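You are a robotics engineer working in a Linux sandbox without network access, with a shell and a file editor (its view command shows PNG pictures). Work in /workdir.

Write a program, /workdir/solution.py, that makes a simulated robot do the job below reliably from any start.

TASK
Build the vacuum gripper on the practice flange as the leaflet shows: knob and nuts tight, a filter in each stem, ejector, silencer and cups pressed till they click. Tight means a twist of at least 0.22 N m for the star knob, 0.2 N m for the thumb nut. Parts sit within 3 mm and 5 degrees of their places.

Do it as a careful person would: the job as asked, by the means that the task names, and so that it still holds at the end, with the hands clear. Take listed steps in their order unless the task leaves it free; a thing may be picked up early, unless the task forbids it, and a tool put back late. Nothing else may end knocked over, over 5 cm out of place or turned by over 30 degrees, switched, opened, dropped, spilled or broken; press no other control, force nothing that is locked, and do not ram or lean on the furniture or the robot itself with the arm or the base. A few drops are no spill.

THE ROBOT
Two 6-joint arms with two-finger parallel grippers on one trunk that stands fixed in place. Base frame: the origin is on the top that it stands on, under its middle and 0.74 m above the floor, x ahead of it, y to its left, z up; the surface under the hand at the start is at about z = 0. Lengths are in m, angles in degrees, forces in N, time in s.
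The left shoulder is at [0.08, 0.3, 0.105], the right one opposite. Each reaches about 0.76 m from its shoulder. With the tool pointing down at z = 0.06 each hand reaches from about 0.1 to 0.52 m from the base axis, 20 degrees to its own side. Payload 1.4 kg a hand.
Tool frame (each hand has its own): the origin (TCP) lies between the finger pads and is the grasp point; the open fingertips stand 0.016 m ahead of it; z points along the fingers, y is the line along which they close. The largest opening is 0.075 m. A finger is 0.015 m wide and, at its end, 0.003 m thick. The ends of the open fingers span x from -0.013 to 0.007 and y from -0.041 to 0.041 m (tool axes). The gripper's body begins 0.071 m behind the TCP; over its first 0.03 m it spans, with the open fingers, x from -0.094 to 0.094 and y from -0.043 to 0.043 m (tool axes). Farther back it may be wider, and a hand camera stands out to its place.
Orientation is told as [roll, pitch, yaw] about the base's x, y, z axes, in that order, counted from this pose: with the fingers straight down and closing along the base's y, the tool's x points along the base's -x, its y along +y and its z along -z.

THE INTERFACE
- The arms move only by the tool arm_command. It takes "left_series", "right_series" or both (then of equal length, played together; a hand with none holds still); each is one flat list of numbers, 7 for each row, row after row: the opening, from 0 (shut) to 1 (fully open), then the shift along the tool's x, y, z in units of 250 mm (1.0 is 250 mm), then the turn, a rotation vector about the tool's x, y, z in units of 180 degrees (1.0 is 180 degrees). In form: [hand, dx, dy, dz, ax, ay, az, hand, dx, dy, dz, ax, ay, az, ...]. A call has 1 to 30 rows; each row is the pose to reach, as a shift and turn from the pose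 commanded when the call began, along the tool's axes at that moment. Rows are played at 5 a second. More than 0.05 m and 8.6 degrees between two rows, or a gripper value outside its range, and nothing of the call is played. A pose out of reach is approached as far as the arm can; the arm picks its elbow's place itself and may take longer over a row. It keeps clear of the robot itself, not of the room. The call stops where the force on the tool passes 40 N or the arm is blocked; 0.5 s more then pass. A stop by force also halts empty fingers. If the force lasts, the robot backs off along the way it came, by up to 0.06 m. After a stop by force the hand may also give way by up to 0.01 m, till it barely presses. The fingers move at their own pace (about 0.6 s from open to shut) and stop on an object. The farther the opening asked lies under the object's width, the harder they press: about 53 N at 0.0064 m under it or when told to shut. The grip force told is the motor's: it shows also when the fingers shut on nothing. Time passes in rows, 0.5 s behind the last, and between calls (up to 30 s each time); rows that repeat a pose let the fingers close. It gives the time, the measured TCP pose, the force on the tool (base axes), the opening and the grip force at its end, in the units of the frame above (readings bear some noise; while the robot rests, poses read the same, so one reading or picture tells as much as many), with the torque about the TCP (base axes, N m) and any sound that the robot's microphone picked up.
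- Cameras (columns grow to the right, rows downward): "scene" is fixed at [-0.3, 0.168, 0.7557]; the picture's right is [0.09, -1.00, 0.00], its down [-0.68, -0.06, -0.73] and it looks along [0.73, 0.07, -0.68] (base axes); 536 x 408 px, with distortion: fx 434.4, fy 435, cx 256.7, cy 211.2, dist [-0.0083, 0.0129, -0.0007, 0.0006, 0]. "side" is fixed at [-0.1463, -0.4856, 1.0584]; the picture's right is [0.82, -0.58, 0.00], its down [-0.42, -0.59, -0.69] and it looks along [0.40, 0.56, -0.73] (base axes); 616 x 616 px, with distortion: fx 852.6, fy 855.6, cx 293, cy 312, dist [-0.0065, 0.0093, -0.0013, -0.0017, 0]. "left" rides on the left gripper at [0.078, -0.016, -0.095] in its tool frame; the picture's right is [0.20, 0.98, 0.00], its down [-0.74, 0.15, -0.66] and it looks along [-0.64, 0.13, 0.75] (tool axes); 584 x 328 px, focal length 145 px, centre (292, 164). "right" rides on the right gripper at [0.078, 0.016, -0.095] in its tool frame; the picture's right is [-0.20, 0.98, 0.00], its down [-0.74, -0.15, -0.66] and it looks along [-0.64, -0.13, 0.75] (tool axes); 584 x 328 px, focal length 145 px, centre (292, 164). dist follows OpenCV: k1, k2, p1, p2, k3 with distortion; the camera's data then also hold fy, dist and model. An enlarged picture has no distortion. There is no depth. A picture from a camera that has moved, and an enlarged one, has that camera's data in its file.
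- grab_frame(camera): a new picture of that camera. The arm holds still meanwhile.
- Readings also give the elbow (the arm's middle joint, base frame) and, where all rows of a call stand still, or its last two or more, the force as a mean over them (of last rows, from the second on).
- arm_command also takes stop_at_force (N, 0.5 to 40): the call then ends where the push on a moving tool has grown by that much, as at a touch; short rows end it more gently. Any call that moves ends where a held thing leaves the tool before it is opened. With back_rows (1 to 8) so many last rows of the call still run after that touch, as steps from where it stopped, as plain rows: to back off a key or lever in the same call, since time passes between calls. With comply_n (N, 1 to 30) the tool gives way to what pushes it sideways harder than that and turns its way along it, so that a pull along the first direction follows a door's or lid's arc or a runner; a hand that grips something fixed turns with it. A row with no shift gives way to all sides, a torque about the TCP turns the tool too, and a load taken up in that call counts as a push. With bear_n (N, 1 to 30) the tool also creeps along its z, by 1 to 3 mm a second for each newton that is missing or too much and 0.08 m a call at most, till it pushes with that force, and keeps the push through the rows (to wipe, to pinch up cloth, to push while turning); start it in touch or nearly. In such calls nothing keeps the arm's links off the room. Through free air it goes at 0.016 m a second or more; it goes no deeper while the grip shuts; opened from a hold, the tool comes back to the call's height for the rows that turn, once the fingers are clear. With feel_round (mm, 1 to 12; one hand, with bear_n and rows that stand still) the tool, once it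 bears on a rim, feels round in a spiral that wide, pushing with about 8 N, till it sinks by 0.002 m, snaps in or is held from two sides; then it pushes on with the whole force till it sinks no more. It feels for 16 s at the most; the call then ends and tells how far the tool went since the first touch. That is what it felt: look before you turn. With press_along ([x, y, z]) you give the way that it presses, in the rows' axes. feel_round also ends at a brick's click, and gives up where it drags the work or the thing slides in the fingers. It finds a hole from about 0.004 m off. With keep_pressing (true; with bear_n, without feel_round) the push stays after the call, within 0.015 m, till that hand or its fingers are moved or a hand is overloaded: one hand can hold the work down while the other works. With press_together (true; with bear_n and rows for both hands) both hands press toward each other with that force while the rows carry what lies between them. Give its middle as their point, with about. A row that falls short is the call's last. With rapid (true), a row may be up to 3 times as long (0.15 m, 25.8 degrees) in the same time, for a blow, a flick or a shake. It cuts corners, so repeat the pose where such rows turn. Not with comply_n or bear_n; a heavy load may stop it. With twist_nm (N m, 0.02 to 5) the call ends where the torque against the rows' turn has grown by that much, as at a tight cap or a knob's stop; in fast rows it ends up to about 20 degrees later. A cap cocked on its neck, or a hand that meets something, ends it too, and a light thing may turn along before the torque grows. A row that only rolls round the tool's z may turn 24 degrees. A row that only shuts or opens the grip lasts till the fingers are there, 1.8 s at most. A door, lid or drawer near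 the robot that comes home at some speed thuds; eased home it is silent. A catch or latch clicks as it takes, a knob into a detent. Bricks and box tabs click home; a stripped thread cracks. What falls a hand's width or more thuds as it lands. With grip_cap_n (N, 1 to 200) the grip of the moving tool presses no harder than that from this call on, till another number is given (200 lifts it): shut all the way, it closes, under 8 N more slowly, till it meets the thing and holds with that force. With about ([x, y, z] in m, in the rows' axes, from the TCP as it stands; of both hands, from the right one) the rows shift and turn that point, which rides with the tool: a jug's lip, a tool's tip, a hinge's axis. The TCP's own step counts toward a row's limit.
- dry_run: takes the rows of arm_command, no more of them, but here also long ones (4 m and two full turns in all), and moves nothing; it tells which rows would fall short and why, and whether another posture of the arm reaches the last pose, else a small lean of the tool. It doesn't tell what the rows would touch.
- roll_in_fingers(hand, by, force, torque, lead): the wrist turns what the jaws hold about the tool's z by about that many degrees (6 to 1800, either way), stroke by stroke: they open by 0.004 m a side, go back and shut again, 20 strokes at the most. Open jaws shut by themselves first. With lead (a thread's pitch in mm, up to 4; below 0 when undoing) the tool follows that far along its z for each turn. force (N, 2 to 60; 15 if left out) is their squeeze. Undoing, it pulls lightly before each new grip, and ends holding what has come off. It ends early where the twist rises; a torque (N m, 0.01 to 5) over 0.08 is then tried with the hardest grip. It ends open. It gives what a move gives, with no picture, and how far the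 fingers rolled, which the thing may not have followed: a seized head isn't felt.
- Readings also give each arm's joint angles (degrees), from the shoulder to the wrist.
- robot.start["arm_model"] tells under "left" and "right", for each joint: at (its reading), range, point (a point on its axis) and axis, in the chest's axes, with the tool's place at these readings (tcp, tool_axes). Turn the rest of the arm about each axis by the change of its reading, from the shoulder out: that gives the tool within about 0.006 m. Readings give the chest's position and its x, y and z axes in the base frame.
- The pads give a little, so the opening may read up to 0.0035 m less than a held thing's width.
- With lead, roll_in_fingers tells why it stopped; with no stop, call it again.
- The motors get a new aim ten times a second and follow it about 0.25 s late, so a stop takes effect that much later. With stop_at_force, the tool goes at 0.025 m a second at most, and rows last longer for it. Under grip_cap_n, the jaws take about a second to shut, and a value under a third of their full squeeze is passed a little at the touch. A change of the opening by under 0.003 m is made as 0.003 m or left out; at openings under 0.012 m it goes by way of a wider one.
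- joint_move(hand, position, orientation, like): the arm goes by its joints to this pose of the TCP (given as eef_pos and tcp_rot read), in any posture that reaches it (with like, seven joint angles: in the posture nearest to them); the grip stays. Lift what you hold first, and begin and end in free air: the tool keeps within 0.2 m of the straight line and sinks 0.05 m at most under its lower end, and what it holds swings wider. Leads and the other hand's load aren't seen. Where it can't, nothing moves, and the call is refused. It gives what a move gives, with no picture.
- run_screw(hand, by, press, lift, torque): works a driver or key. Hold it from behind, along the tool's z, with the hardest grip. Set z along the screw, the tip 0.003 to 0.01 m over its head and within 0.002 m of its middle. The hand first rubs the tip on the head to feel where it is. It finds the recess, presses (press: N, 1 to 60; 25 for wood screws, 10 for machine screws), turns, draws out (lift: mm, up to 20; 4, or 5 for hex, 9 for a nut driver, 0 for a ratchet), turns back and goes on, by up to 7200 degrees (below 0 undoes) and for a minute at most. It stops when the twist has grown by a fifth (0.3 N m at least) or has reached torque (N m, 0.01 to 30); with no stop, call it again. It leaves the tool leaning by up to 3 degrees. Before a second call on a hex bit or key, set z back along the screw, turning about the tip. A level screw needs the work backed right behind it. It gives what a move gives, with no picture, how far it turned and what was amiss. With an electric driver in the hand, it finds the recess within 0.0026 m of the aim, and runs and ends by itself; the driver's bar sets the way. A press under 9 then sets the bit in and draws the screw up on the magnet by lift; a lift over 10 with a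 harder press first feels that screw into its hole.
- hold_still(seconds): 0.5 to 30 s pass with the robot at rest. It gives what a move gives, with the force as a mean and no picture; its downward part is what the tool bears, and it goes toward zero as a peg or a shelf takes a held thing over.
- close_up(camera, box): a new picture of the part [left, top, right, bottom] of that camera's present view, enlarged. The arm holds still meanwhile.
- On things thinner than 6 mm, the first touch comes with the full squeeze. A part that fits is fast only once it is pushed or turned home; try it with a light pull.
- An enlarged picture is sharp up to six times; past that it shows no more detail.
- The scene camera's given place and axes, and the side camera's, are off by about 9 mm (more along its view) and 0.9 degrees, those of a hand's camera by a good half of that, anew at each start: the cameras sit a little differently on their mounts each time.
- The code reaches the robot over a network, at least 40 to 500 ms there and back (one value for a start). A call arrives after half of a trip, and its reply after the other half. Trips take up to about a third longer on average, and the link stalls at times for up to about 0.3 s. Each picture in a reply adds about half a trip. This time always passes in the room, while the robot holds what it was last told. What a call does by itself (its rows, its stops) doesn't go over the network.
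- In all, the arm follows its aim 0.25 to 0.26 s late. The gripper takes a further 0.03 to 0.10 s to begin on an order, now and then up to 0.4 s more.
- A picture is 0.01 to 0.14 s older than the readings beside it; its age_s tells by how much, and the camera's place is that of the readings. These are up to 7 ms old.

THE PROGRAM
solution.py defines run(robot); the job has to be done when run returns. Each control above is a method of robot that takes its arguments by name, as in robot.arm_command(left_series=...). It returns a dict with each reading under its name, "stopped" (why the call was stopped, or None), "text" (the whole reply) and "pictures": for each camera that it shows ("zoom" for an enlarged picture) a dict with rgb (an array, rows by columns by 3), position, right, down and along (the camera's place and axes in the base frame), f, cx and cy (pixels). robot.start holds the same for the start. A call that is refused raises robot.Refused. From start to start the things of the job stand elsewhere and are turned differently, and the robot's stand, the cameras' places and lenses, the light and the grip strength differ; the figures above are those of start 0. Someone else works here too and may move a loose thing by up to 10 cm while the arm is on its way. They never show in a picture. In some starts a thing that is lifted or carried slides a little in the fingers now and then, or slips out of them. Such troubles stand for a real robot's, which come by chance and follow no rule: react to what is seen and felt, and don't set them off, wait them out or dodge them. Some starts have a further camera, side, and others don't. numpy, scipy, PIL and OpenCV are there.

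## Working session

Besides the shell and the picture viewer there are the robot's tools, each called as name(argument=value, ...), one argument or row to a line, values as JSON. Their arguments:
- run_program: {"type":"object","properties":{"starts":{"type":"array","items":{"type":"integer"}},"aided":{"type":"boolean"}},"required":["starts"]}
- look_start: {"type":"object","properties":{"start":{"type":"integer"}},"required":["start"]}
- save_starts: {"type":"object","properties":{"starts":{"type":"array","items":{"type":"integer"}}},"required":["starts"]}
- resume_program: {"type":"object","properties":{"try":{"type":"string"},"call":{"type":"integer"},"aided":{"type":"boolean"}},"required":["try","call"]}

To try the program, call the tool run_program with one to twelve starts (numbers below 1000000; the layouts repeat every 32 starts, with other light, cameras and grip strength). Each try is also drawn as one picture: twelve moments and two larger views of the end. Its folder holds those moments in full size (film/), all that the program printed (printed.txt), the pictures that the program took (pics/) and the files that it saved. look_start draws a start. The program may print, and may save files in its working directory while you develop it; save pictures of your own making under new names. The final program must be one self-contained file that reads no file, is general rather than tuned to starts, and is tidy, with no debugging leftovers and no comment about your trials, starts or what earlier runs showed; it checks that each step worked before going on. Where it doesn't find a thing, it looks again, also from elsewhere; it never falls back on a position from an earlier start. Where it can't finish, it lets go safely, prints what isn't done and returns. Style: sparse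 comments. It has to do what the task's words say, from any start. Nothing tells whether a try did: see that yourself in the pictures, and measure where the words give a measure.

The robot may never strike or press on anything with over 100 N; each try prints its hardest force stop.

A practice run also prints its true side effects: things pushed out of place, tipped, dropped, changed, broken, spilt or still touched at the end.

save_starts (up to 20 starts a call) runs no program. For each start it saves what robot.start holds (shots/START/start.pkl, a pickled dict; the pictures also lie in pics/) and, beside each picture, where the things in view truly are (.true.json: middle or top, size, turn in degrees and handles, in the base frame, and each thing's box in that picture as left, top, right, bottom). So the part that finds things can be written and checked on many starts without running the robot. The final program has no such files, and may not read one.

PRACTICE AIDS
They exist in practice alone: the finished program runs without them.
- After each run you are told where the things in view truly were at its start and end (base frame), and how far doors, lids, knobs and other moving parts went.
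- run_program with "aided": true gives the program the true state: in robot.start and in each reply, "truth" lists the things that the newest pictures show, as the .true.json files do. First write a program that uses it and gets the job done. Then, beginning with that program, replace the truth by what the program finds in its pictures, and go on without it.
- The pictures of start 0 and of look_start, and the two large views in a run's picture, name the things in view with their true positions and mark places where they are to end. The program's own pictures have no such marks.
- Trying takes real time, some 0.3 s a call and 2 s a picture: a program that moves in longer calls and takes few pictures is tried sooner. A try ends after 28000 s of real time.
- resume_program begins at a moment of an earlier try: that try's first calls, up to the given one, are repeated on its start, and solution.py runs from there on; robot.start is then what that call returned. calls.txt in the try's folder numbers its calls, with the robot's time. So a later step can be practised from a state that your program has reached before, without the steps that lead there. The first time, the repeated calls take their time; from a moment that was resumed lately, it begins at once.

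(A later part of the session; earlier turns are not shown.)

run_program(
  starts=[192,193,194,195,196,197,198,199,200,201,202,203],
)

```text
start 192: the program ran to its end; ended at 1783 s after 1175 calls; force stops 0; side effects: none; picture: runs/070_start192/film.png
truly, at the start (base frame, m): gripper frame middle [0.612, 0.511, 0.02], turned -167.0 degrees; cup stem middle [0.458, 0.109, 0.029], turned -120.0 degrees; filter middle [0.414, 0.134, 0.016], turned -120.0 degrees; cup stem middle [0.434, 0.067, 0.029], turned -120.0 degrees; filter middle [0.39, 0.092, 0.016], turned -120.0 degrees; cup stem middle [0.41, 0.026, 0.029], turned -120.0 degrees; filter middle [0.367, 0.05, 0.016], turned -120.0 degrees; cup stem middle [0.386, -0.016, 0.029], turned -120.0 degrees; filter middle [0.343, 0.009, 0.016], turned -120.0 degrees; keeper plate middle [0.754, 0.437, 0.016], turned -47.0 degrees; keeper plate middle [0.803, 0.384, 0.016], turned -47.0 degrees; star knob middle [0.214, 0.264, 0.008], turned -124.0 degrees; suction cup middle [0.334, 0.231, 0.018], turned -146.0 degrees; suction cup middle [0.301, 0.128, 0.018], turned -155.0 degrees; suction cup middle [0.226, 0.064, 0.018], turned -155.0 degrees; suction cup middle [0.169, -0.046, 0.018], turned -143.0 degrees
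truly, at the end (base frame, m): gripper frame middle [0.451, 0.26, 0.062], turned -135.0 degrees; cup stem middle [0.477, 0.357, 0.073], turned -86.0 degrees; filter middle [0.414, 0.134, 0.016], turned -120.0 degrees; cup stem middle [0.355, 0.234, 0.073], turned -121.0 degrees; filter middle [0.39, 0.092, 0.016], turned -120.0 degrees; cup stem middle [0.425, 0.163, 0.073], turned -102.0 degrees; filter middle [0.366, 0.051, 0.016], turned -120.0 degrees; cup stem middle [0.549, 0.286, 0.073], turned -77.0 degrees; filter middle [0.342, 0.009, 0.016], turned -120.0 degrees; keeper plate middle [0.388, 0.45, 0.004], turned -66.0 degrees; keeper plate middle [0.324, 0.259, 0.054], turned -128.0 degrees; star knob middle [0.451, 0.26, 0.066], turned -97.0 degrees; suction cup middle [0.302, 0.325, 0.018], turned -128.0 degrees; suction cup middle [0.301, 0.128, 0.018], turned -155.0 degrees; suction cup middle [0.226, 0.064, 0.018], turned -155.0 degrees; suction cup middle [0.169, -0.046, 0.018], turned -143.0 degrees
   the arm stopped (stopped in row 7 (left hand): the held thing left the tool; the commanded pose is now the measured one)
stem [([165.0, -63.0, 13.0], 95)] ok 217 calls, till 568
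ejector [([142.0, -23.0, 11.0], 91)] ok 30 calls, till 609
silencer [([74.0, -85.0, 20.0], 0)] ok 9 calls, till 629
keeper [] too long 261 calls, till 902
nut [] too long 261 calls, till 1174
calls 1175 real 3491 cpu 649

start 193: the program ran to its end; ended at 1670 s after 995 calls; force stops 0; side effects: none; picture: runs/070_start193/film.png
truly, at the start (base frame, m): gripper frame middle [0.493, 0.444, 0.02], turned -111.0 degrees; cup stem middle [0.477, 0.132, 0.029], turned -118.0 degrees; filter middle [0.432, 0.156, 0.016], turned -118.0 degrees; cup stem middle [0.454, 0.09, 0.029], turned -118.0 degrees; filter middle [0.41, 0.113, 0.016], turned -118.0 degrees; cup stem middle [0.432, 0.047, 0.029], turned -118.0 degrees; filter middle [0.388, 0.071, 0.016], turned -118.0 degrees; cup stem middle [0.41, 0.005, 0.029], turned -118.0 degrees; filter middle [0.365, 0.028, 0.016], turned -118.0 degrees; keeper plate middle [0.67, 0.361, 0.016], turned -24.0 degrees; keeper plate middle [0.736, 0.332, 0.016], turned -24.0 degrees; star knob middle [0.253, 0.221, 0.008], turned -105.0 degrees; suction cup middle [0.342, 0.259, 0.018], turned -165.0 degrees; suction cup middle [0.305, 0.128, 0.018], turned -143.0 degrees; suction cup middle [0.173, 0.166, 0.018], turned -140.0 degrees; suction cup middle [0.249, -0.038, 0.018], turned -175.0 degrees
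truly, at the end (base frame, m): gripper frame middle [0.451, 0.26, 0.062], turned -135.0 degrees; cup stem middle [0.354, 0.234, 0.073], turned -165.0 degrees; filter middle [0.272, 0.058, 0.006], turned -86.0 degrees; cup stem middle [0.548, 0.286, 0.073], turned -92.0 degrees; filter middle [0.41, 0.114, 0.016], turned -117.0 degrees; cup stem middle [0.477, 0.356, 0.073], turned -76.0 degrees; filter middle [0.388, 0.071, 0.016], turned -118.0 degrees; cup stem middle [0.425, 0.163, 0.073], turned -97.0 degrees; filter middle [0.316, 0.212, 0.012], turned -90.0 degrees; keeper plate middle [0.454, 0.09, 0.016], turned 58.0 degrees; keeper plate middle [0.286, 0.344, 0.004], turned -79.0 degrees; star knob middle [0.451, 0.26, 0.066], turned -58.0 degrees; suction cup middle [0.369, 0.301, 0.018], turned -166.0 degrees; suction cup middle [0.305, 0.128, 0.018], turned -143.0 degrees; suction cup middle [0.173, 0.166, 0.018], turned -140.0 degrees; suction cup middle [0.249, -0.038, 0.018], turned -175.0 degrees
stem [([122.0, -30.0, 14.0], 96)] ok 168 calls, till 525
ejector [([82.0, -71.0, 11.0], 89)] ok 92 calls, till 631
cup [([28.0, -87.0, 17.0], 0)] ok 9 calls, till 654
nut [([128.0, -35.0, 8.0], 0)] ok 9 calls, till 676
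silencer [([-119.0, -99.0, 20.0], 0)] ok 9 calls, till 697
filter [([130.0, -62.0, 12.0], 0)] ok 11 calls, till 719
keeper [] too long 261 calls, till 994
calls 995 real 2936 cpu 425

start 194: the program ran to its end; ended at 1734 s after 1122 calls; force stops 0; side effects: none; picture: runs/070_start194/film.png
truly, at the start (base frame, m): gripper frame middle [0.532, 0.465, 0.02], turned -137.0 degrees; cup stem middle [0.464, 0.112, 0.029], turned -140.0 degrees; filter middle [0.432, 0.15, 0.016], turned -140.0 degrees; cup stem middle [0.428, 0.081, 0.029], turned -140.0 degrees; filter middle [0.396, 0.119, 0.016], turned -140.0 degrees; cup stem middle [0.391, 0.05, 0.029], turned -140.0 degrees; filter middle [0.359, 0.088, 0.016], turned -140.0 degrees; cup stem middle [0.355, 0.019, 0.029], turned -140.0 degrees; filter middle [0.323, 0.057, 0.016], turned -140.0 degrees; keeper plate middle [0.686, 0.374, 0.016], turned -43.0 degrees; keeper plate middle [0.738, 0.324, 0.016], turned -43.0 degrees; star knob middle [0.313, 0.329, 0.008], turned -118.0 degrees; suction cup middle [0.281, 0.256, 0.018], turned -129.0 degrees; suction cup middle [0.331, 0.173, 0.018], turned -109.0 degrees; suction cup middle [0.195, 0.058, 0.018], turned -120.0 degrees; suction cup middle [0.104, -0.01, 0.018], turned -144.0 degrees
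truly, at the end (base frame, m): gripper frame middle [0.451, 0.26, 0.062], turned -135.0 degrees; cup stem middle [0.548, 0.285, 0.073], turned -117.0 degrees; filter middle [0.392, 0.366, 0.012], turned -107.0 degrees; cup stem middle [0.354, 0.234, 0.073], turned -102.0 degrees; filter middle [0.395, 0.119, 0.016], turned -140.0 degrees; cup stem middle [0.424, 0.163, 0.073], turned -123.0 degrees; filter middle [0.359, 0.088, 0.016], turned -140.0 degrees; cup stem middle [0.478, 0.356, 0.073], turned -88.0 degrees; filter middle [0.337, 0.324, 0.006], turned 161.0 degrees; keeper plate middle [0.411, 0.558, 0.004], turned -54.0 degrees; keeper plate middle [0.3, 0.186, 0.01], turned -51.0 degrees; star knob middle [0.451, 0.26, 0.066], turned -88.0 degrees; suction cup middle [0.281, 0.256, 0.018], turned -128.0 degrees; suction cup middle [0.255, 0.407, 0.018], turned -31.0 degrees; suction cup middle [0.36, 0.357, 0.02], turned -24.0 degrees; suction cup middle [0.104, -0.01, 0.018], turned -144.0 degrees
stem [([131.0, -77.0, 25.0], 0)] ok 41 calls, till 368
nut [([124.0, -76.0, 7.0], 180)] the nut was not where it had been 45 calls, till 426
silencer [([-95.0, -108.0, 8.0], 88)] ok 31 calls, till 470
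filter [([-26.0, -43.0, 16.0], 91)] too long 261 calls, till 744
cup [([16.0, -95.0, 17.0], 0)] ok 9 calls, till 765
ejector [([-20.0, -72.0, 11.0], 91)] ok 186 calls, till 962
keeper [([159.0, -55.0, 9.0], 1)] the keeper was not where it had been 146 calls, till 1121
calls 1122 real 3334 cpu 525

start 195: the program ran to its end; ended at 1370 s after 849 calls; force stops 2, the hardest at 47 N; side effects: none; picture: runs/070_start195/film.png
truly, at the start (base frame, m): gripper frame middle [0.253, 0.376, 0.02], turned -99.0 degrees; cup stem middle [0.399, -0.014, 0.029], turned -95.0 degrees; filter middle [0.349, -0.01, 0.016], turned -95.0 degrees; cup stem middle [0.395, -0.062, 0.029], turned -95.0 degrees; filter middle [0.345, -0.058, 0.016], turned -95.0 degrees; cup stem middle [0.391, -0.11, 0.029], turned -95.0 degrees; filter middle [0.341, -0.105, 0.016], turned -95.0 degrees; cup stem middle [0.387, -0.157, 0.029], turned -95.0 degrees; filter middle [0.337, -0.153, 0.016], turned -95.0 degrees; keeper plate middle [0.381, 0.499, 0.016], turned -5.0 degrees; keeper plate middle [0.453, 0.492, 0.016], turned -5.0 degrees; star knob middle [0.172, 0.107, 0.008], turned -68.0 degrees; suction cup middle [0.202, -0.012, 0.018], turned -90.0 degrees; suction cup middle [0.261, -0.099, 0.018], turned -90.0 degrees; suction cup middle [0.191, -0.161, 0.018], turned -71.0 degrees; suction cup middle [0.173, -0.231, 0.018], turned -100.0 degrees
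truly, at the end (base frame, m): gripper frame middle [0.285, 0.153, 0.062], turned -90.0 degrees; cup stem middle [0.335, 0.066, 0.073], turned -92.0 degrees; filter middle [0.349, -0.009, 0.016], turned -95.0 degrees; cup stem middle [0.236, 0.066, 0.073], turned -100.0 degrees; filter middle [0.099, 0.229, 0.006], turned 126.0 degrees; cup stem middle [0.336, 0.239, 0.073], turned -57.0 degrees; filter middle [0.341, -0.104, 0.016], turned -95.0 degrees; cup stem middle [0.074, 0.182, 0.013], turned -123.0 degrees; filter middle [0.337, -0.152, 0.016], turned -95.0 degrees; keeper plate middle [0.381, 0.499, 0.016], turned -5.0 degrees; keeper plate middle [0.453, 0.492, 0.016], turned -5.0 degrees; star knob middle [0.285, 0.152, 0.066], turned 20.0 degrees; suction cup middle [0.202, -0.012, 0.018], turned -89.0 degrees; suction cup middle [0.152, 0.075, 0.018], turned -89.0 degrees; suction cup middle [0.191, -0.161, 0.018], turned -71.0 degrees; suction cup middle [0.173, -0.231, 0.018], turned -100.0 degrees
   the arm stopped (stopped in row 5 (left hand): the held thing left the tool; the commanded pose is now the measured one)
   the knob was not where it had been
stem [([-2.0, -148.0, 13.0], 95)] the arm stopped (row 2 (row 2: the arm would meet the robot's body; short by 0.004 m and 1.0 degrees)) 51 calls, till 331
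cup [([123.0, -80.0, 17.0], 0)] ok 46 calls, till 388
filter [] too long 261 calls, till 660
ejector [([110.0, 38.0, 11.0], 91)] there is no free way 168 calls, till 840
silencer not carried there is no free way
nut not carried there is no free way
keeper not carried there is no free way
Traceback (most recent call last):
  File "solution.py", line 2685, in run
    main(SPY)
    ~~~~^^^^^
  File "solution.py", line 2760, in main
    b.withdraw()
    ~~~~~~~~~~^^
  File "solution.py", line 2578, in withdraw
    arm.play(Room(arm, self.bodies()).route(np.r_[arm.aim[0], TUCKED[0], 0]), OPENING)
             ~~~~~~~~~~~~~~~~~~~~~~~~~~~~~~^^^^^^^^^^^^^^^^^^^^^^^^^^^^^^^^^
  File "solution.py", line 980, in route
    raise Trouble('there is no free way')
<run_path>.Trouble: there is no free way

calls 849 real 2635 cpu 450

start 196: the program ran to its end; ended at 1970 s after 1209 calls; force stops 0; side effects: none; picture: runs/070_start196/film.png
truly, at the start (base frame, m): gripper frame middle [0.545, 0.533, 0.02], turned -131.0 degrees; cup stem middle [0.421, 0.054, 0.029], turned -135.0 degrees; filter middle [0.385, 0.089, 0.016], turned -135.0 degrees; cup stem middle [0.387, 0.02, 0.029], turned -135.0 degrees; filter middle [0.351, 0.055, 0.016], turned -135.0 degrees; cup stem middle [0.353, -0.014, 0.029], turned -135.0 degrees; filter middle [0.317, 0.021, 0.016], turned -135.0 degrees; cup stem middle [0.319, -0.048, 0.029], turned -135.0 degrees; filter middle [0.283, -0.013, 0.016], turned -135.0 degrees; keeper plate middle [0.636, 0.369, 0.016], turned -43.0 degrees; keeper plate middle [0.688, 0.32, 0.016], turned -43.0 degrees; star knob middle [0.221, 0.241, 0.008], turned -146.0 degrees; suction cup middle [0.366, 0.269, 0.018],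 turned -140.0 degrees; suction cup middle [0.301, 0.136, 0.018], turned -164.0 degrees; suction cup middle [0.16, 0.124, 0.018], turned -163.0 degrees; suction cup middle [0.129, 0.0, 0.018], turned -119.0 degrees
truly, at the end (base frame, m): gripper frame middle [0.451, 0.26, 0.062], turned -135.0 degrees; cup stem middle [0.549, 0.286, 0.073], turned -103.0 degrees; filter middle [0.478, 0.414, 0.012], turned -89.0 degrees; cup stem middle [0.478, 0.356, 0.073], turned -87.0 degrees; filter middle [0.351, 0.055, 0.016], turned -135.0 degrees; cup stem middle [0.283, 0.043, 0.013], turned 152.0 degrees; filter middle [0.317, 0.021, 0.016], turned -135.0 degrees; cup stem middle [0.424, 0.164, 0.073], turned -101.0 degrees; filter middle [0.283, -0.013, 0.016], turned -135.0 degrees; keeper plate middle [0.258, 0.323, 0.004], turned -125.0 degrees; keeper plate middle [0.367, 0.556, 0.004], turned -51.0 degrees; star knob middle [0.451, 0.26, 0.066], turned -142.0 degrees; suction cup middle [0.217, 0.451, 0.018], turned -92.0 degrees; suction cup middle [0.282, 0.132, 0.018], turned -172.0 degrees; suction cup middle [0.16, 0.124, 0.018], turned -163.0 degrees; suction cup middle [0.305, 0.234, 0.018], turned -66.0 degrees
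stem [([198.0, 33.0, 13.0], 95)] too long 261 calls, till 557
filter [([-129.0, -90.0, 12.0], 0)] ok 17 calls, till 585
cup [([126.0, -82.0, 17.0], 0)] ok 9 calls, till 607
keeper [([95.0, -180.0, 7.0], 0)] ok 147 calls, till 767
nut [] too long 261 calls, till 1040
ejector [([-77.0, 95.0, 12.0], 91)] no ejector can be brought to its place 155 calls, till 1208
calls 1209 real 3645 cpu 702

start 197: the program ran to its end; ended at 1589 s after 1005 calls; force stops 0; side effects: none; picture: runs/070_start197/film.png
truly, at the start (base frame, m): gripper frame middle [0.236, 0.434, 0.02], turned -84.0 degrees; cup stem middle [0.459, -0.042, 0.029], turned -91.0 degrees; filter middle [0.409, -0.041, 0.016], turned -91.0 degrees; cup stem middle [0.458, -0.09, 0.029], turned -91.0 degrees; filter middle [0.408, -0.088, 0.016], turned -91.0 degrees; cup stem middle [0.457, -0.138, 0.029], turned -91.0 degrees; filter middle [0.407, -0.136, 0.016], turned -91.0 degrees; cup stem middle [0.455, -0.186, 0.029], turned -91.0 degrees; filter middle [0.405, -0.184, 0.016], turned -91.0 degrees; keeper plate middle [0.363, 0.485, 0.016], turned -6.0 degrees; keeper plate middle [0.435, 0.478, 0.016], turned -6.0 degrees; star knob middle [0.193, 0.05, 0.008], turned -60.0 degrees; suction cup middle [0.17, -0.024, 0.018], turned -64.0 degrees; suction cup middle [0.21, -0.096, 0.018], turned -94.0 degrees; suction cup middle [0.196, -0.177, 0.018], turned -75.0 degrees; suction cup middle [0.29, -0.259, 0.018], turned -59.0 degrees
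truly, at the end (base frame, m): gripper frame middle [0.285, 0.152, 0.062], turned -90.0 degrees; cup stem middle [0.334, 0.064, 0.073], turned -91.0 degrees; filter middle [0.135, 0.089, 0.012], turned 108.0 degrees; cup stem middle [0.235, 0.065, 0.073], turned -99.0 degrees; filter middle [0.407, -0.088, 0.016], turned -91.0 degrees; cup stem middle [0.336, 0.239, 0.073], turned -57.0 degrees; filter middle [0.406, -0.136, 0.016], turned -91.0 degrees; cup stem middle [0.277, -0.141, 0.013], turned -101.0 degrees; filter middle [0.405, -0.184, 0.016], turned -91.0 degrees; keeper plate middle [0.319, -0.056, 0.004], turned -45.0 degrees; keeper plate middle [0.435, 0.478, 0.016], turned -6.0 degrees; star knob middle [0.285, 0.152, 0.066], turned -56.0 degrees; suction cup middle [0.257, 0.016, 0.018], turned -47.0 degrees; suction cup middle [0.21, -0.096, 0.018], turned -94.0 degrees; suction cup middle [0.196, -0.177, 0.018], turned -75.0 degrees; suction cup middle [0.29, -0.259, 0.018], turned -59.0 degrees
stem [([176.0, 39.0, 13.0], 95)] too long 261 calls, till 493
keeper [([127.0, 77.0, 5.0], 0)] ok 49 calls, till 553
nut [([133.0, 39.0, 7.0], 0)] ok 9 calls, till 573
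cup [([137.0, -28.0, 17.0], 0)] ok 9 calls, till 594
silencer [([120.0, -76.0, 20.0], 0)] ok 9 calls, till 614
filter [([75.0, -99.0, 6.0], 90)] ok 95 calls, till 720
ejector [([141.0, -93.0, 11.0], 91)] too long 261 calls, till 1004
calls 1005 real 3312 cpu 629

start 198: the program ran to its end; ended at 1435 s after 868 calls; force stops 0; side effects: none; picture: runs/070_start198/film.png
truly, at the start (base frame, m): gripper frame middle [0.2, 0.018, 0.02], turned -79.0 degrees; cup stem middle [0.455, -0.388, 0.029], turned -89.0 degrees; filter middle [0.405, -0.389, 0.016], turned -89.0 degrees; cup stem middle [0.456, -0.436, 0.029], turned -89.0 degrees; filter middle [0.406, -0.437, 0.016], turned -89.0 degrees; cup stem middle [0.457, -0.484, 0.029], turned -89.0 degrees; filter middle [0.407, -0.485, 0.016], turned -89.0 degrees; cup stem middle [0.459, -0.532, 0.029], turned -89.0 degrees; filter middle [0.409, -0.533, 0.016], turned -89.0 degrees; keeper plate middle [0.365, 0.067, 0.016], turned -18.0 degrees; keeper plate middle [0.433, 0.045, 0.016], turned -18.0 degrees; star knob middle [0.17, -0.324, 0.008], turned -127.0 degrees; suction cup middle [0.294, -0.428, 0.018], turned -82.0 degrees; suction cup middle [0.194, -0.431, 0.018], turned -69.0 degrees; suction cup middle [0.329, -0.545, 0.018], turned -66.0 degrees; suction cup middle [0.381, -0.665, 0.018], turned -129.0 degrees
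truly, at the end (base frame, m): gripper frame middle [0.285, -0.248, 0.062], turned -90.0 degrees; cup stem middle [0.116, -0.127, 0.013], turned -109.0 degrees; filter middle [0.405, -0.389, 0.016], turned -89.0 degrees; cup stem middle [0.335, -0.335, 0.073], turned -78.0 degrees; filter middle [0.202, -0.134, 0.012], turned -17.0 degrees; cup stem middle [0.236, -0.16, 0.073], turned -25.0 degrees; filter middle [0.407, -0.485, 0.016], turned -89.0 degrees; cup stem middle [0.336, -0.161, 0.073], turned -31.0 degrees; filter middle [0.408, -0.533, 0.016], turned -89.0 degrees; keeper plate middle [0.379, -0.343, 0.004], turned -89.0 degrees; keeper plate middle [0.433, 0.045, 0.016], turned -18.0 degrees; star knob middle [0.285, -0.248, 0.066], turned 41.0 degrees; suction cup middle [0.322, -0.383, 0.018], turned -70.0 degrees; suction cup middle [0.194, -0.431, 0.018], turned -69.0 degrees; suction cup middle [0.329, -0.545, 0.018], turned -66.0 degrees; suction cup middle [0.381, -0.665, 0.018], turned -129.0 degrees
stem [] too long 261 calls, till 504
keeper [([92.0, 96.0, 12.0], 1)] no keeper can be brought to its place 29 calls, till 545
nut [([94.0, 80.0, 19.0], 180)] ok 80 calls, till 637
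cup [([136.0, 37.0, 18.0], 0)] ok 9 calls, till 658
silencer [([124.0, -67.0, 9.0], 90)] ok 75 calls, till 746
filter [([-114.0, -83.0, 11.0], 0)] ok 40 calls, till 799
ejector [([175.0, -19.0, 12.0], 89)] ok 55 calls, till 867
calls 868 real 3231 cpu 617

start 199: the program ran to its end; ended at 1318 s after 701 calls; force stops 0; side effects: none; picture: runs/070_start199/film.png
truly, at the start (base frame, m): gripper frame middle [0.544, 0.436, 0.02], turned -140.0 degrees; cup stem middle [0.485, 0.101, 0.029], turned -140.0 degrees; filter middle [0.453, 0.14, 0.016], turned -140.0 degrees; cup stem middle [0.448, 0.071, 0.029], turned -140.0 degrees; filter middle [0.416, 0.109, 0.016], turned -140.0 degrees; cup stem middle [0.411, 0.04, 0.029], turned -140.0 degrees; filter middle [0.379, 0.079, 0.016], turned -140.0 degrees; cup stem middle [0.374, 0.01, 0.029], turned -140.0 degrees; filter middle [0.342, 0.048, 0.016], turned -140.0 degrees; keeper plate middle [0.746, 0.369, 0.016], turned -26.0 degrees; keeper plate middle [0.81, 0.338, 0.016], turned -26.0 degrees; star knob middle [0.307, 0.229, 0.008], turned -128.0 degrees; suction cup middle [0.332, 0.288, 0.018], turned -132.0 degrees; suction cup middle [0.288, 0.111, 0.018], turned -155.0 degrees; suction cup middle [0.162, 0.105, 0.018], turned -173.0 degrees; suction cup middle [0.151, -0.053, 0.018], turned -168.0 degrees
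truly, at the end (base frame, m): gripper frame middle [0.451, 0.26, 0.062], turned -135.0 degrees; cup stem middle [0.424, 0.163, 0.073], turned -135.0 degrees; filter middle [0.235, -0.082, 0.012], turned 173.0 degrees; cup stem middle [0.478, 0.356, 0.073], turned -98.0 degrees; filter middle [0.412, 0.101, 0.017], turned -145.0 degrees; cup stem middle [0.548, 0.285, 0.073], turned -107.0 degrees; filter middle [0.375, 0.075, 0.016], turned -141.0 degrees; cup stem middle [0.354, 0.233, 0.073], turned 42.0 degrees; filter middle [0.422, 0.317, 0.006], turned 105.0 degrees; keeper plate middle [0.43, 0.538, 0.004], turned -58.0 degrees; keeper plate middle [0.377, 0.346, 0.004], turned -87.0 degrees; star knob middle [0.451, 0.26, 0.066], turned -79.0 degrees; suction cup middle [0.332, 0.288, 0.018], turned -132.0 degrees; suction cup middle [0.28, 0.135, 0.018], turned 172.0 degrees; suction cup middle [0.162, 0.105, 0.018], turned -173.0 degrees; suction cup middle [0.151, -0.053, 0.018], turned -168.0 degrees
stem [([-118.0, -180.0, 14.0], 95)] ok 57 calls, till 440
nut [([122.0, -95.0, 8.0], 0)] ok 9 calls, till 461
ejector [([191.0, -21.0, 11.0], 89)] ok 70 calls, till 542
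keeper [([-9.0, -114.0, 6.0], 2)] ok 6 calls, till 560
cup [([195.0, -59.0, 19.0], 90)] ok 51 calls, till 623
filter [([-20.0, -61.0, 6.0], 91)] no filter can be brought to its place 44 calls, till 678
silencer [([129.0, 69.0, 32.0], 0)] ok 11 calls, till 700
calls 701 real 1967 cpu 246

start 200: the program ran to its end; ended at 1665 s after 911 calls; force stops 0; side effects: none; picture: runs/070_start200/film.png
truly, at the start (base frame, m): gripper frame middle [0.526, 0.474, 0.02], turned -167.0 degrees; cup stem middle [0.44, 0.07, 0.029], turned -126.0 degrees; filter middle [0.399, 0.099, 0.016], turned -126.0 degrees; cup stem middle [0.412, 0.031, 0.029], turned -126.0 degrees; filter middle [0.371, 0.06, 0.016], turned -126.0 degrees; cup stem middle [0.384, -0.008, 0.029], turned -126.0 degrees; filter middle [0.343, 0.021, 0.016], turned -126.0 degrees; cup stem middle [0.356, -0.047, 0.029], turned -126.0 degrees; filter middle [0.315, -0.018, 0.016], turned -126.0 degrees; keeper plate middle [0.698, 0.418, 0.016], turned -41.0 degrees; keeper plate middle [0.752, 0.37, 0.016], turned -41.0 degrees; star knob middle [0.331, 0.239, 0.008], turned -132.0 degrees; suction cup middle [0.498, 0.151, 0.018], turned -140.0 degrees; suction cup middle [0.312, 0.165, 0.018], turned -125.0 degrees; suction cup middle [0.192, 0.142, 0.018], turned -170.0 degrees; suction cup middle [0.215, 0.06, 0.018], turned -105.0 degrees
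truly, at the end (base frame, m): gripper frame middle [0.451, 0.26, 0.062], turned -135.0 degrees; cup stem middle [0.425, 0.163, 0.073], turned -115.0 degrees; filter middle [0.399, 0.099, 0.016], turned -127.0 degrees; cup stem middle [0.548, 0.287, 0.073], turned -90.0 degrees; filter middle [0.371, 0.06, 0.016], turned -125.0 degrees; cup stem middle [0.476, 0.357, 0.073], turned -70.0 degrees; filter middle [0.343, 0.021, 0.016], turned -125.0 degrees; cup stem middle [0.354, 0.234, 0.073], turned 88.0 degrees; filter middle [0.282, 0.431, 0.012], turned 17.0 degrees; keeper plate middle [0.265, 0.282, 0.004], turned 59.0 degrees; keeper plate middle [0.366, 0.598, 0.004], turned -46.0 degrees; star knob middle [0.451, 0.26, 0.066], turned -59.0 degrees; suction cup middle [0.341, 0.326, 0.018], turned -110.0 degrees; suction cup middle [0.311, 0.164, 0.018], turned -127.0 degrees; suction cup middle [0.192, 0.142, 0.018], turned -170.0 degrees; suction cup middle [0.446, 0.478, 0.018], turned -112.0 degrees
   the arm stopped (stopped in row 8 (left hand): the held thing left the tool; the commanded pose is now the measured one)
stem [([-271.0, 40.0, 14.0], 95)] ok 105 calls, till 470
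ejector [([128.0, -29.0, 11.0], 89)] no ejector can be brought to its place 123 calls, till 605
cup [([-20.0, 93.0, 20.0], 89)] ok 52 calls, till 677
nut [([111.0, 83.0, 13.0], 90)] ok 53 calls, till 743
filter [([22.0, 71.0, 6.0], 90)] ok 74 calls, till 828
silencer [([136.0, 58.0, 33.0], 0)] ok 9 calls, till 850
keeper [([115.0, -80.0, 4.0], 1)] ok 45 calls, till 908
calls 909 real 3077 cpu 498

start 201: the program ran to its end; ended at 1425 s after 763 calls; force stops 0; side effects: none; picture: runs/070_start201/film.png
truly, at the start (base frame, m): gripper frame middle [0.558, 0.412, 0.02], turned -131.0 degrees; cup stem middle [0.476, 0.043, 0.029], turned -143.0 degrees; filter middle [0.446, 0.083, 0.016], turned -143.0 degrees; cup stem middle [0.438, 0.014, 0.029], turned -143.0 degrees; filter middle [0.408, 0.054, 0.016], turned -143.0 degrees; cup stem middle [0.399, -0.015, 0.029], turned -143.0 degrees; filter middle [0.369, 0.025, 0.016], turned -143.0 degrees; cup stem middle [0.361, -0.043, 0.029], turned -143.0 degrees; filter middle [0.331, -0.004, 0.016], turned -143.0 degrees; keeper plate middle [0.76, 0.388, 0.016], turned -55.0 degrees; keeper plate middle [0.802, 0.329, 0.016], turned -55.0 degrees; star knob middle [0.35, 0.221, 0.008], turned -117.0 degrees; suction cup middle [0.254, 0.238, 0.018], turned -152.0 degrees; suction cup middle [0.291, 0.177, 0.018], turned -152.0 degrees; suction cup middle [0.258, 0.056, 0.018], turned -114.0 degrees; suction cup middle [0.148, 0.059, 0.018], turned -148.0 degrees
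truly, at the end (base frame, m): gripper frame middle [0.451, 0.259, 0.062], turned -135.0 degrees; cup stem middle [0.477, 0.357, 0.073], turned -103.0 degrees; filter middle [0.446, 0.083, 0.016], turned -115.0 degrees; cup stem middle [0.424, 0.163, 0.073], turned -127.0 degrees; filter middle [0.407, 0.054, 0.016], turned -143.0 degrees; cup stem middle [0.354, 0.234, 0.073], turned -178.0 degrees; filter middle [0.305, 0.322, 0.012], turned 160.0 degrees; cup stem middle [0.548, 0.285, 0.073], turned -96.0 degrees; filter middle [0.331, -0.003, 0.016], turned -143.0 degrees; keeper plate middle [0.409, 0.116, 0.004], turned 130.0 degrees; keeper plate middle [0.658, 0.289, 0.004], turned -68.0 degrees; star knob middle [0.451, 0.26, 0.066], turned -45.0 degrees; suction cup middle [0.254, 0.238, 0.018], turned -152.0 degrees; suction cup middle [0.291, 0.177, 0.018], turned -152.0 degrees; suction cup middle [0.359, 0.31, 0.018], turned -61.0 degrees; suction cup middle [0.148, 0.059, 0.018], turned -148.0 degrees
stem [([182.0, 15.0, 13.0], 95)] ok 89 calls, till 399
silencer [([127.0, -59.0, 9.0], 92)] no silencer can be brought to its place 87 calls, till 500
keeper [([132.0, 72.0, 4.0], 0)] no keeper can be brought to its place 75 calls, till 596
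filter [([106.0, -231.0, 6.0], 89)] ok 74 calls, till 693
cup [([30.0, -101.0, 17.0], 0)] ok 9 calls, till 716
nut [([-56.0, -96.0, 8.0], 0)] ok 9 calls, till 739
ejector [([123.0, 87.0, 32.0], 0)] ok 9 calls, till 762
calls 763 real 2477 cpu 387

start 202: the program ran to its end; ended at 1418 s after 1160 calls; force stops 0; side effects: none; picture: runs/070_start202/film.png
truly, at the start (base frame, m): gripper frame middle [0.512, 0.46, 0.02], turned -151.0 degrees; cup stem middle [0.471, 0.062, 0.029], turned -146.0 degrees; filter middle [0.443, 0.103, 0.016], turned -146.0 degrees; cup stem middle [0.431, 0.035, 0.029], turned -146.0 degrees; filter middle [0.403, 0.076, 0.016], turned -146.0 degrees; cup stem middle [0.391, 0.008, 0.029], turned -146.0 degrees; filter middle [0.363, 0.049, 0.016], turned -146.0 degrees; cup stem middle [0.352, -0.02, 0.029], turned -146.0 degrees; filter middle [0.324, 0.022, 0.016], turned -146.0 degrees; keeper plate middle [0.668, 0.343, 0.016], turned -45.0 degrees; keeper plate middle [0.719, 0.292, 0.016], turned -45.0 degrees; star knob middle [0.323, 0.26, 0.008], turned -163.0 degrees; suction cup middle [0.328, 0.138, 0.018], turned -138.0 degrees; suction cup middle [0.265, 0.097, 0.018], turned -127.0 degrees; suction cup middle [0.215, 0.189, 0.018], turned -128.0 degrees; suction cup middle [0.16, 0.019, 0.018], turned -126.0 degrees
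truly, at the end (base frame, m): gripper frame middle [0.451, 0.26, 0.062], turned -135.0 degrees; cup stem middle [0.425, 0.163, 0.073], turned -136.0 degrees; filter middle [0.443, 0.103, 0.016], turned -146.0 degrees; cup stem middle [0.478, 0.357, 0.073], turned -102.0 degrees; filter middle [0.403, 0.076, 0.016], turned -146.0 degrees; cup stem middle [0.548, 0.286, 0.073], turned -106.0 degrees; filter middle [0.363, 0.049, 0.016], turned -146.0 degrees; cup stem middle [0.482, -0.134, 0.013], turned 141.0 degrees; filter middle [0.45, 0.43, 0.012], turned -63.0 degrees; keeper plate middle [0.286, 0.389, 0.004], turned -68.0 degrees; keeper plate middle [0.259, 0.273, 0.004], turned -79.0 degrees; star knob middle [0.451, 0.26, 0.066], turned -86.0 degrees; suction cup middle [0.328, 0.138, 0.018], turned -138.0 degrees; suction cup middle [0.265, 0.097, 0.018], turned -127.0 degrees; suction cup middle [0.215, 0.189, 0.018], turned -128.0 degrees; suction cup middle [0.16, 0.019, 0.018], turned -126.0 degrees
   the arm stopped (stopped in row 4 (left hand): the held thing left the tool; the commanded pose is now the measured one)
stem not carried 
nut not carried the fingers missed the nut
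filter [([-87.0, -133.0, 6.0], 89)] too long 261 calls, till 887
keeper [([74.0, -99.0, 3.0], 0)] too long 261 calls, till 1159
calls 1160 real 3332 cpu 590

start 203: the program ran to its end; ended at 2105 s after 1295 calls; force stops 0; side effects: none; picture: runs/070_start203/film.png
truly, at the start (base frame, m): gripper frame middle [0.488, 0.497, 0.02], turned -122.0 degrees; cup stem middle [0.445, 0.007, 0.029], turned -138.0 degrees; filter middle [0.411, 0.044, 0.016], turned -138.0 degrees; cup stem middle [0.409, -0.025, 0.029], turned -138.0 degrees; filter middle [0.376, 0.012, 0.016], turned -138.0 degrees; cup stem middle [0.373, -0.057, 0.029], turned -138.0 degrees; filter middle [0.34, -0.02, 0.016], turned -138.0 degrees; cup stem middle [0.337, -0.089, 0.029], turned -138.0 degrees; filter middle [0.304, -0.052, 0.016], turned -138.0 degrees; keeper plate middle [0.612, 0.382, 0.016], turned -59.0 degrees; keeper plate middle [0.649, 0.32, 0.016], turned -59.0 degrees; star knob middle [0.359, 0.234, 0.008], turned -162.0 degrees; suction cup middle [0.338, 0.126, 0.018], turned -167.0 degrees; suction cup middle [0.256, 0.178, 0.018], turned -109.0 degrees; suction cup middle [0.225, 0.086, 0.018], turned -148.0 degrees; suction cup middle [0.149, -0.013, 0.018], turned -121.0 degrees
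truly, at the end (base frame, m): gripper frame middle [0.451, 0.26, 0.062], turned -135.0 degrees; cup stem middle [0.354, 0.233, 0.073], turned -178.0 degrees; filter middle [0.408, 0.391, 0.012], turned 149.0 degrees; cup stem middle [0.424, 0.163, 0.073], turned -116.0 degrees; filter middle [0.375, 0.013, 0.016], turned -138.0 degrees; cup stem middle [0.548, 0.285, 0.073], turned -91.0 degrees; filter middle [0.34, -0.019, 0.016], turned -138.0 degrees; cup stem middle [0.478, 0.356, 0.073], turned -75.0 degrees; filter middle [0.304, -0.051, 0.016], turned -138.0 degrees; keeper plate middle [0.303, 0.194, 0.017], turned -139.0 degrees; keeper plate middle [0.291, 0.347, 0.004], turned -79.0 degrees; star knob middle [0.451, 0.26, 0.066], turned -105.0 degrees; suction cup middle [0.339, 0.124, 0.018], turned -168.0 degrees; suction cup middle [0.256, 0.178, 0.018], turned -109.0 degrees; suction cup middle [0.225, 0.086, 0.018], turned -148.0 degrees; suction cup middle [0.278, 0.428, 0.018], turned 75.0 degrees
stem [([147.0, -21.0, 13.0], 96)] ok 80 calls, till 359
filter [([126.0, -72.0, 5.0], 90)] ok 102 calls, till 473
ejector [([120.0, 76.0, 11.0], 89)] ok 88 calls, till 575
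cup [([-50.0, -125.0, 17.0], 180)] ok 83 calls, till 670
silencer [([138.0, -122.0, 8.0], 88)] the arm stopped (row 11 (row 11: the arm would meet the robot's body; short by 0.01 m and 2.0 degrees)) 66 calls, till 750
keeper [] too long 261 calls, till 1022
nut [] too long 261 calls, till 1294
calls 1295 real 3517 cpu 571
```

```bash
cd /workdir && ls && wc -l src/*.py && ls runs | tail -30
```

```text
__pycache__
_all.py
all.sh
b.sh
build.sh
cal.py
cal0.pkl
calls.py
calls2.py
devlib.py
dm.py
dumps
e.py
ed.py
err0.pkl
final.py
found.pkl
idv.py
jq.py
last.sh
lay.pkl
lay.py
leaf.pkl
leaf.py
leaf2.py
mont.py
old
pics
refine.py
replay.py
resume.txt
rp.py
runs
shots
sim.py
sl.py
sl2.py
solution.py
src
start0
strip.py
study.py
study2.py
study3.py
sv.py
t.py
t2.py
tfind.py
top.py
ts.py
ts2.py
v
w0.pkl
world0.py
   293 src/arm.py
    58 src/d.py
    97 src/dbg.py
    73 src/e.py
   238 src/find.py
   330 src/job.py
   167 src/kin.py
    28 src/m.py
   332 src/plan.py
    15 src/r.py
   165 src/room.py
   168 src/shapes.py
   419 src/skills.py
   277 src/vision.py
   204 src/world.py
    15 src/x.py
    12 src/y.py
    16 src/z.py
  2907 total
064_start174
064_start175
065_start176
065_start177
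065_start178
065_start179
065_start180
065_start181
065_start182
065_start183
065_start188
065_start189
065_start190
065_start191
066_start189
067_start189
068_start189
069_start189
070_start192
070_start193
070_start194
070_start195
070_start196
070_start197
070_start198
070_start199
070_start200
070_start201
070_start202
070_start203
```

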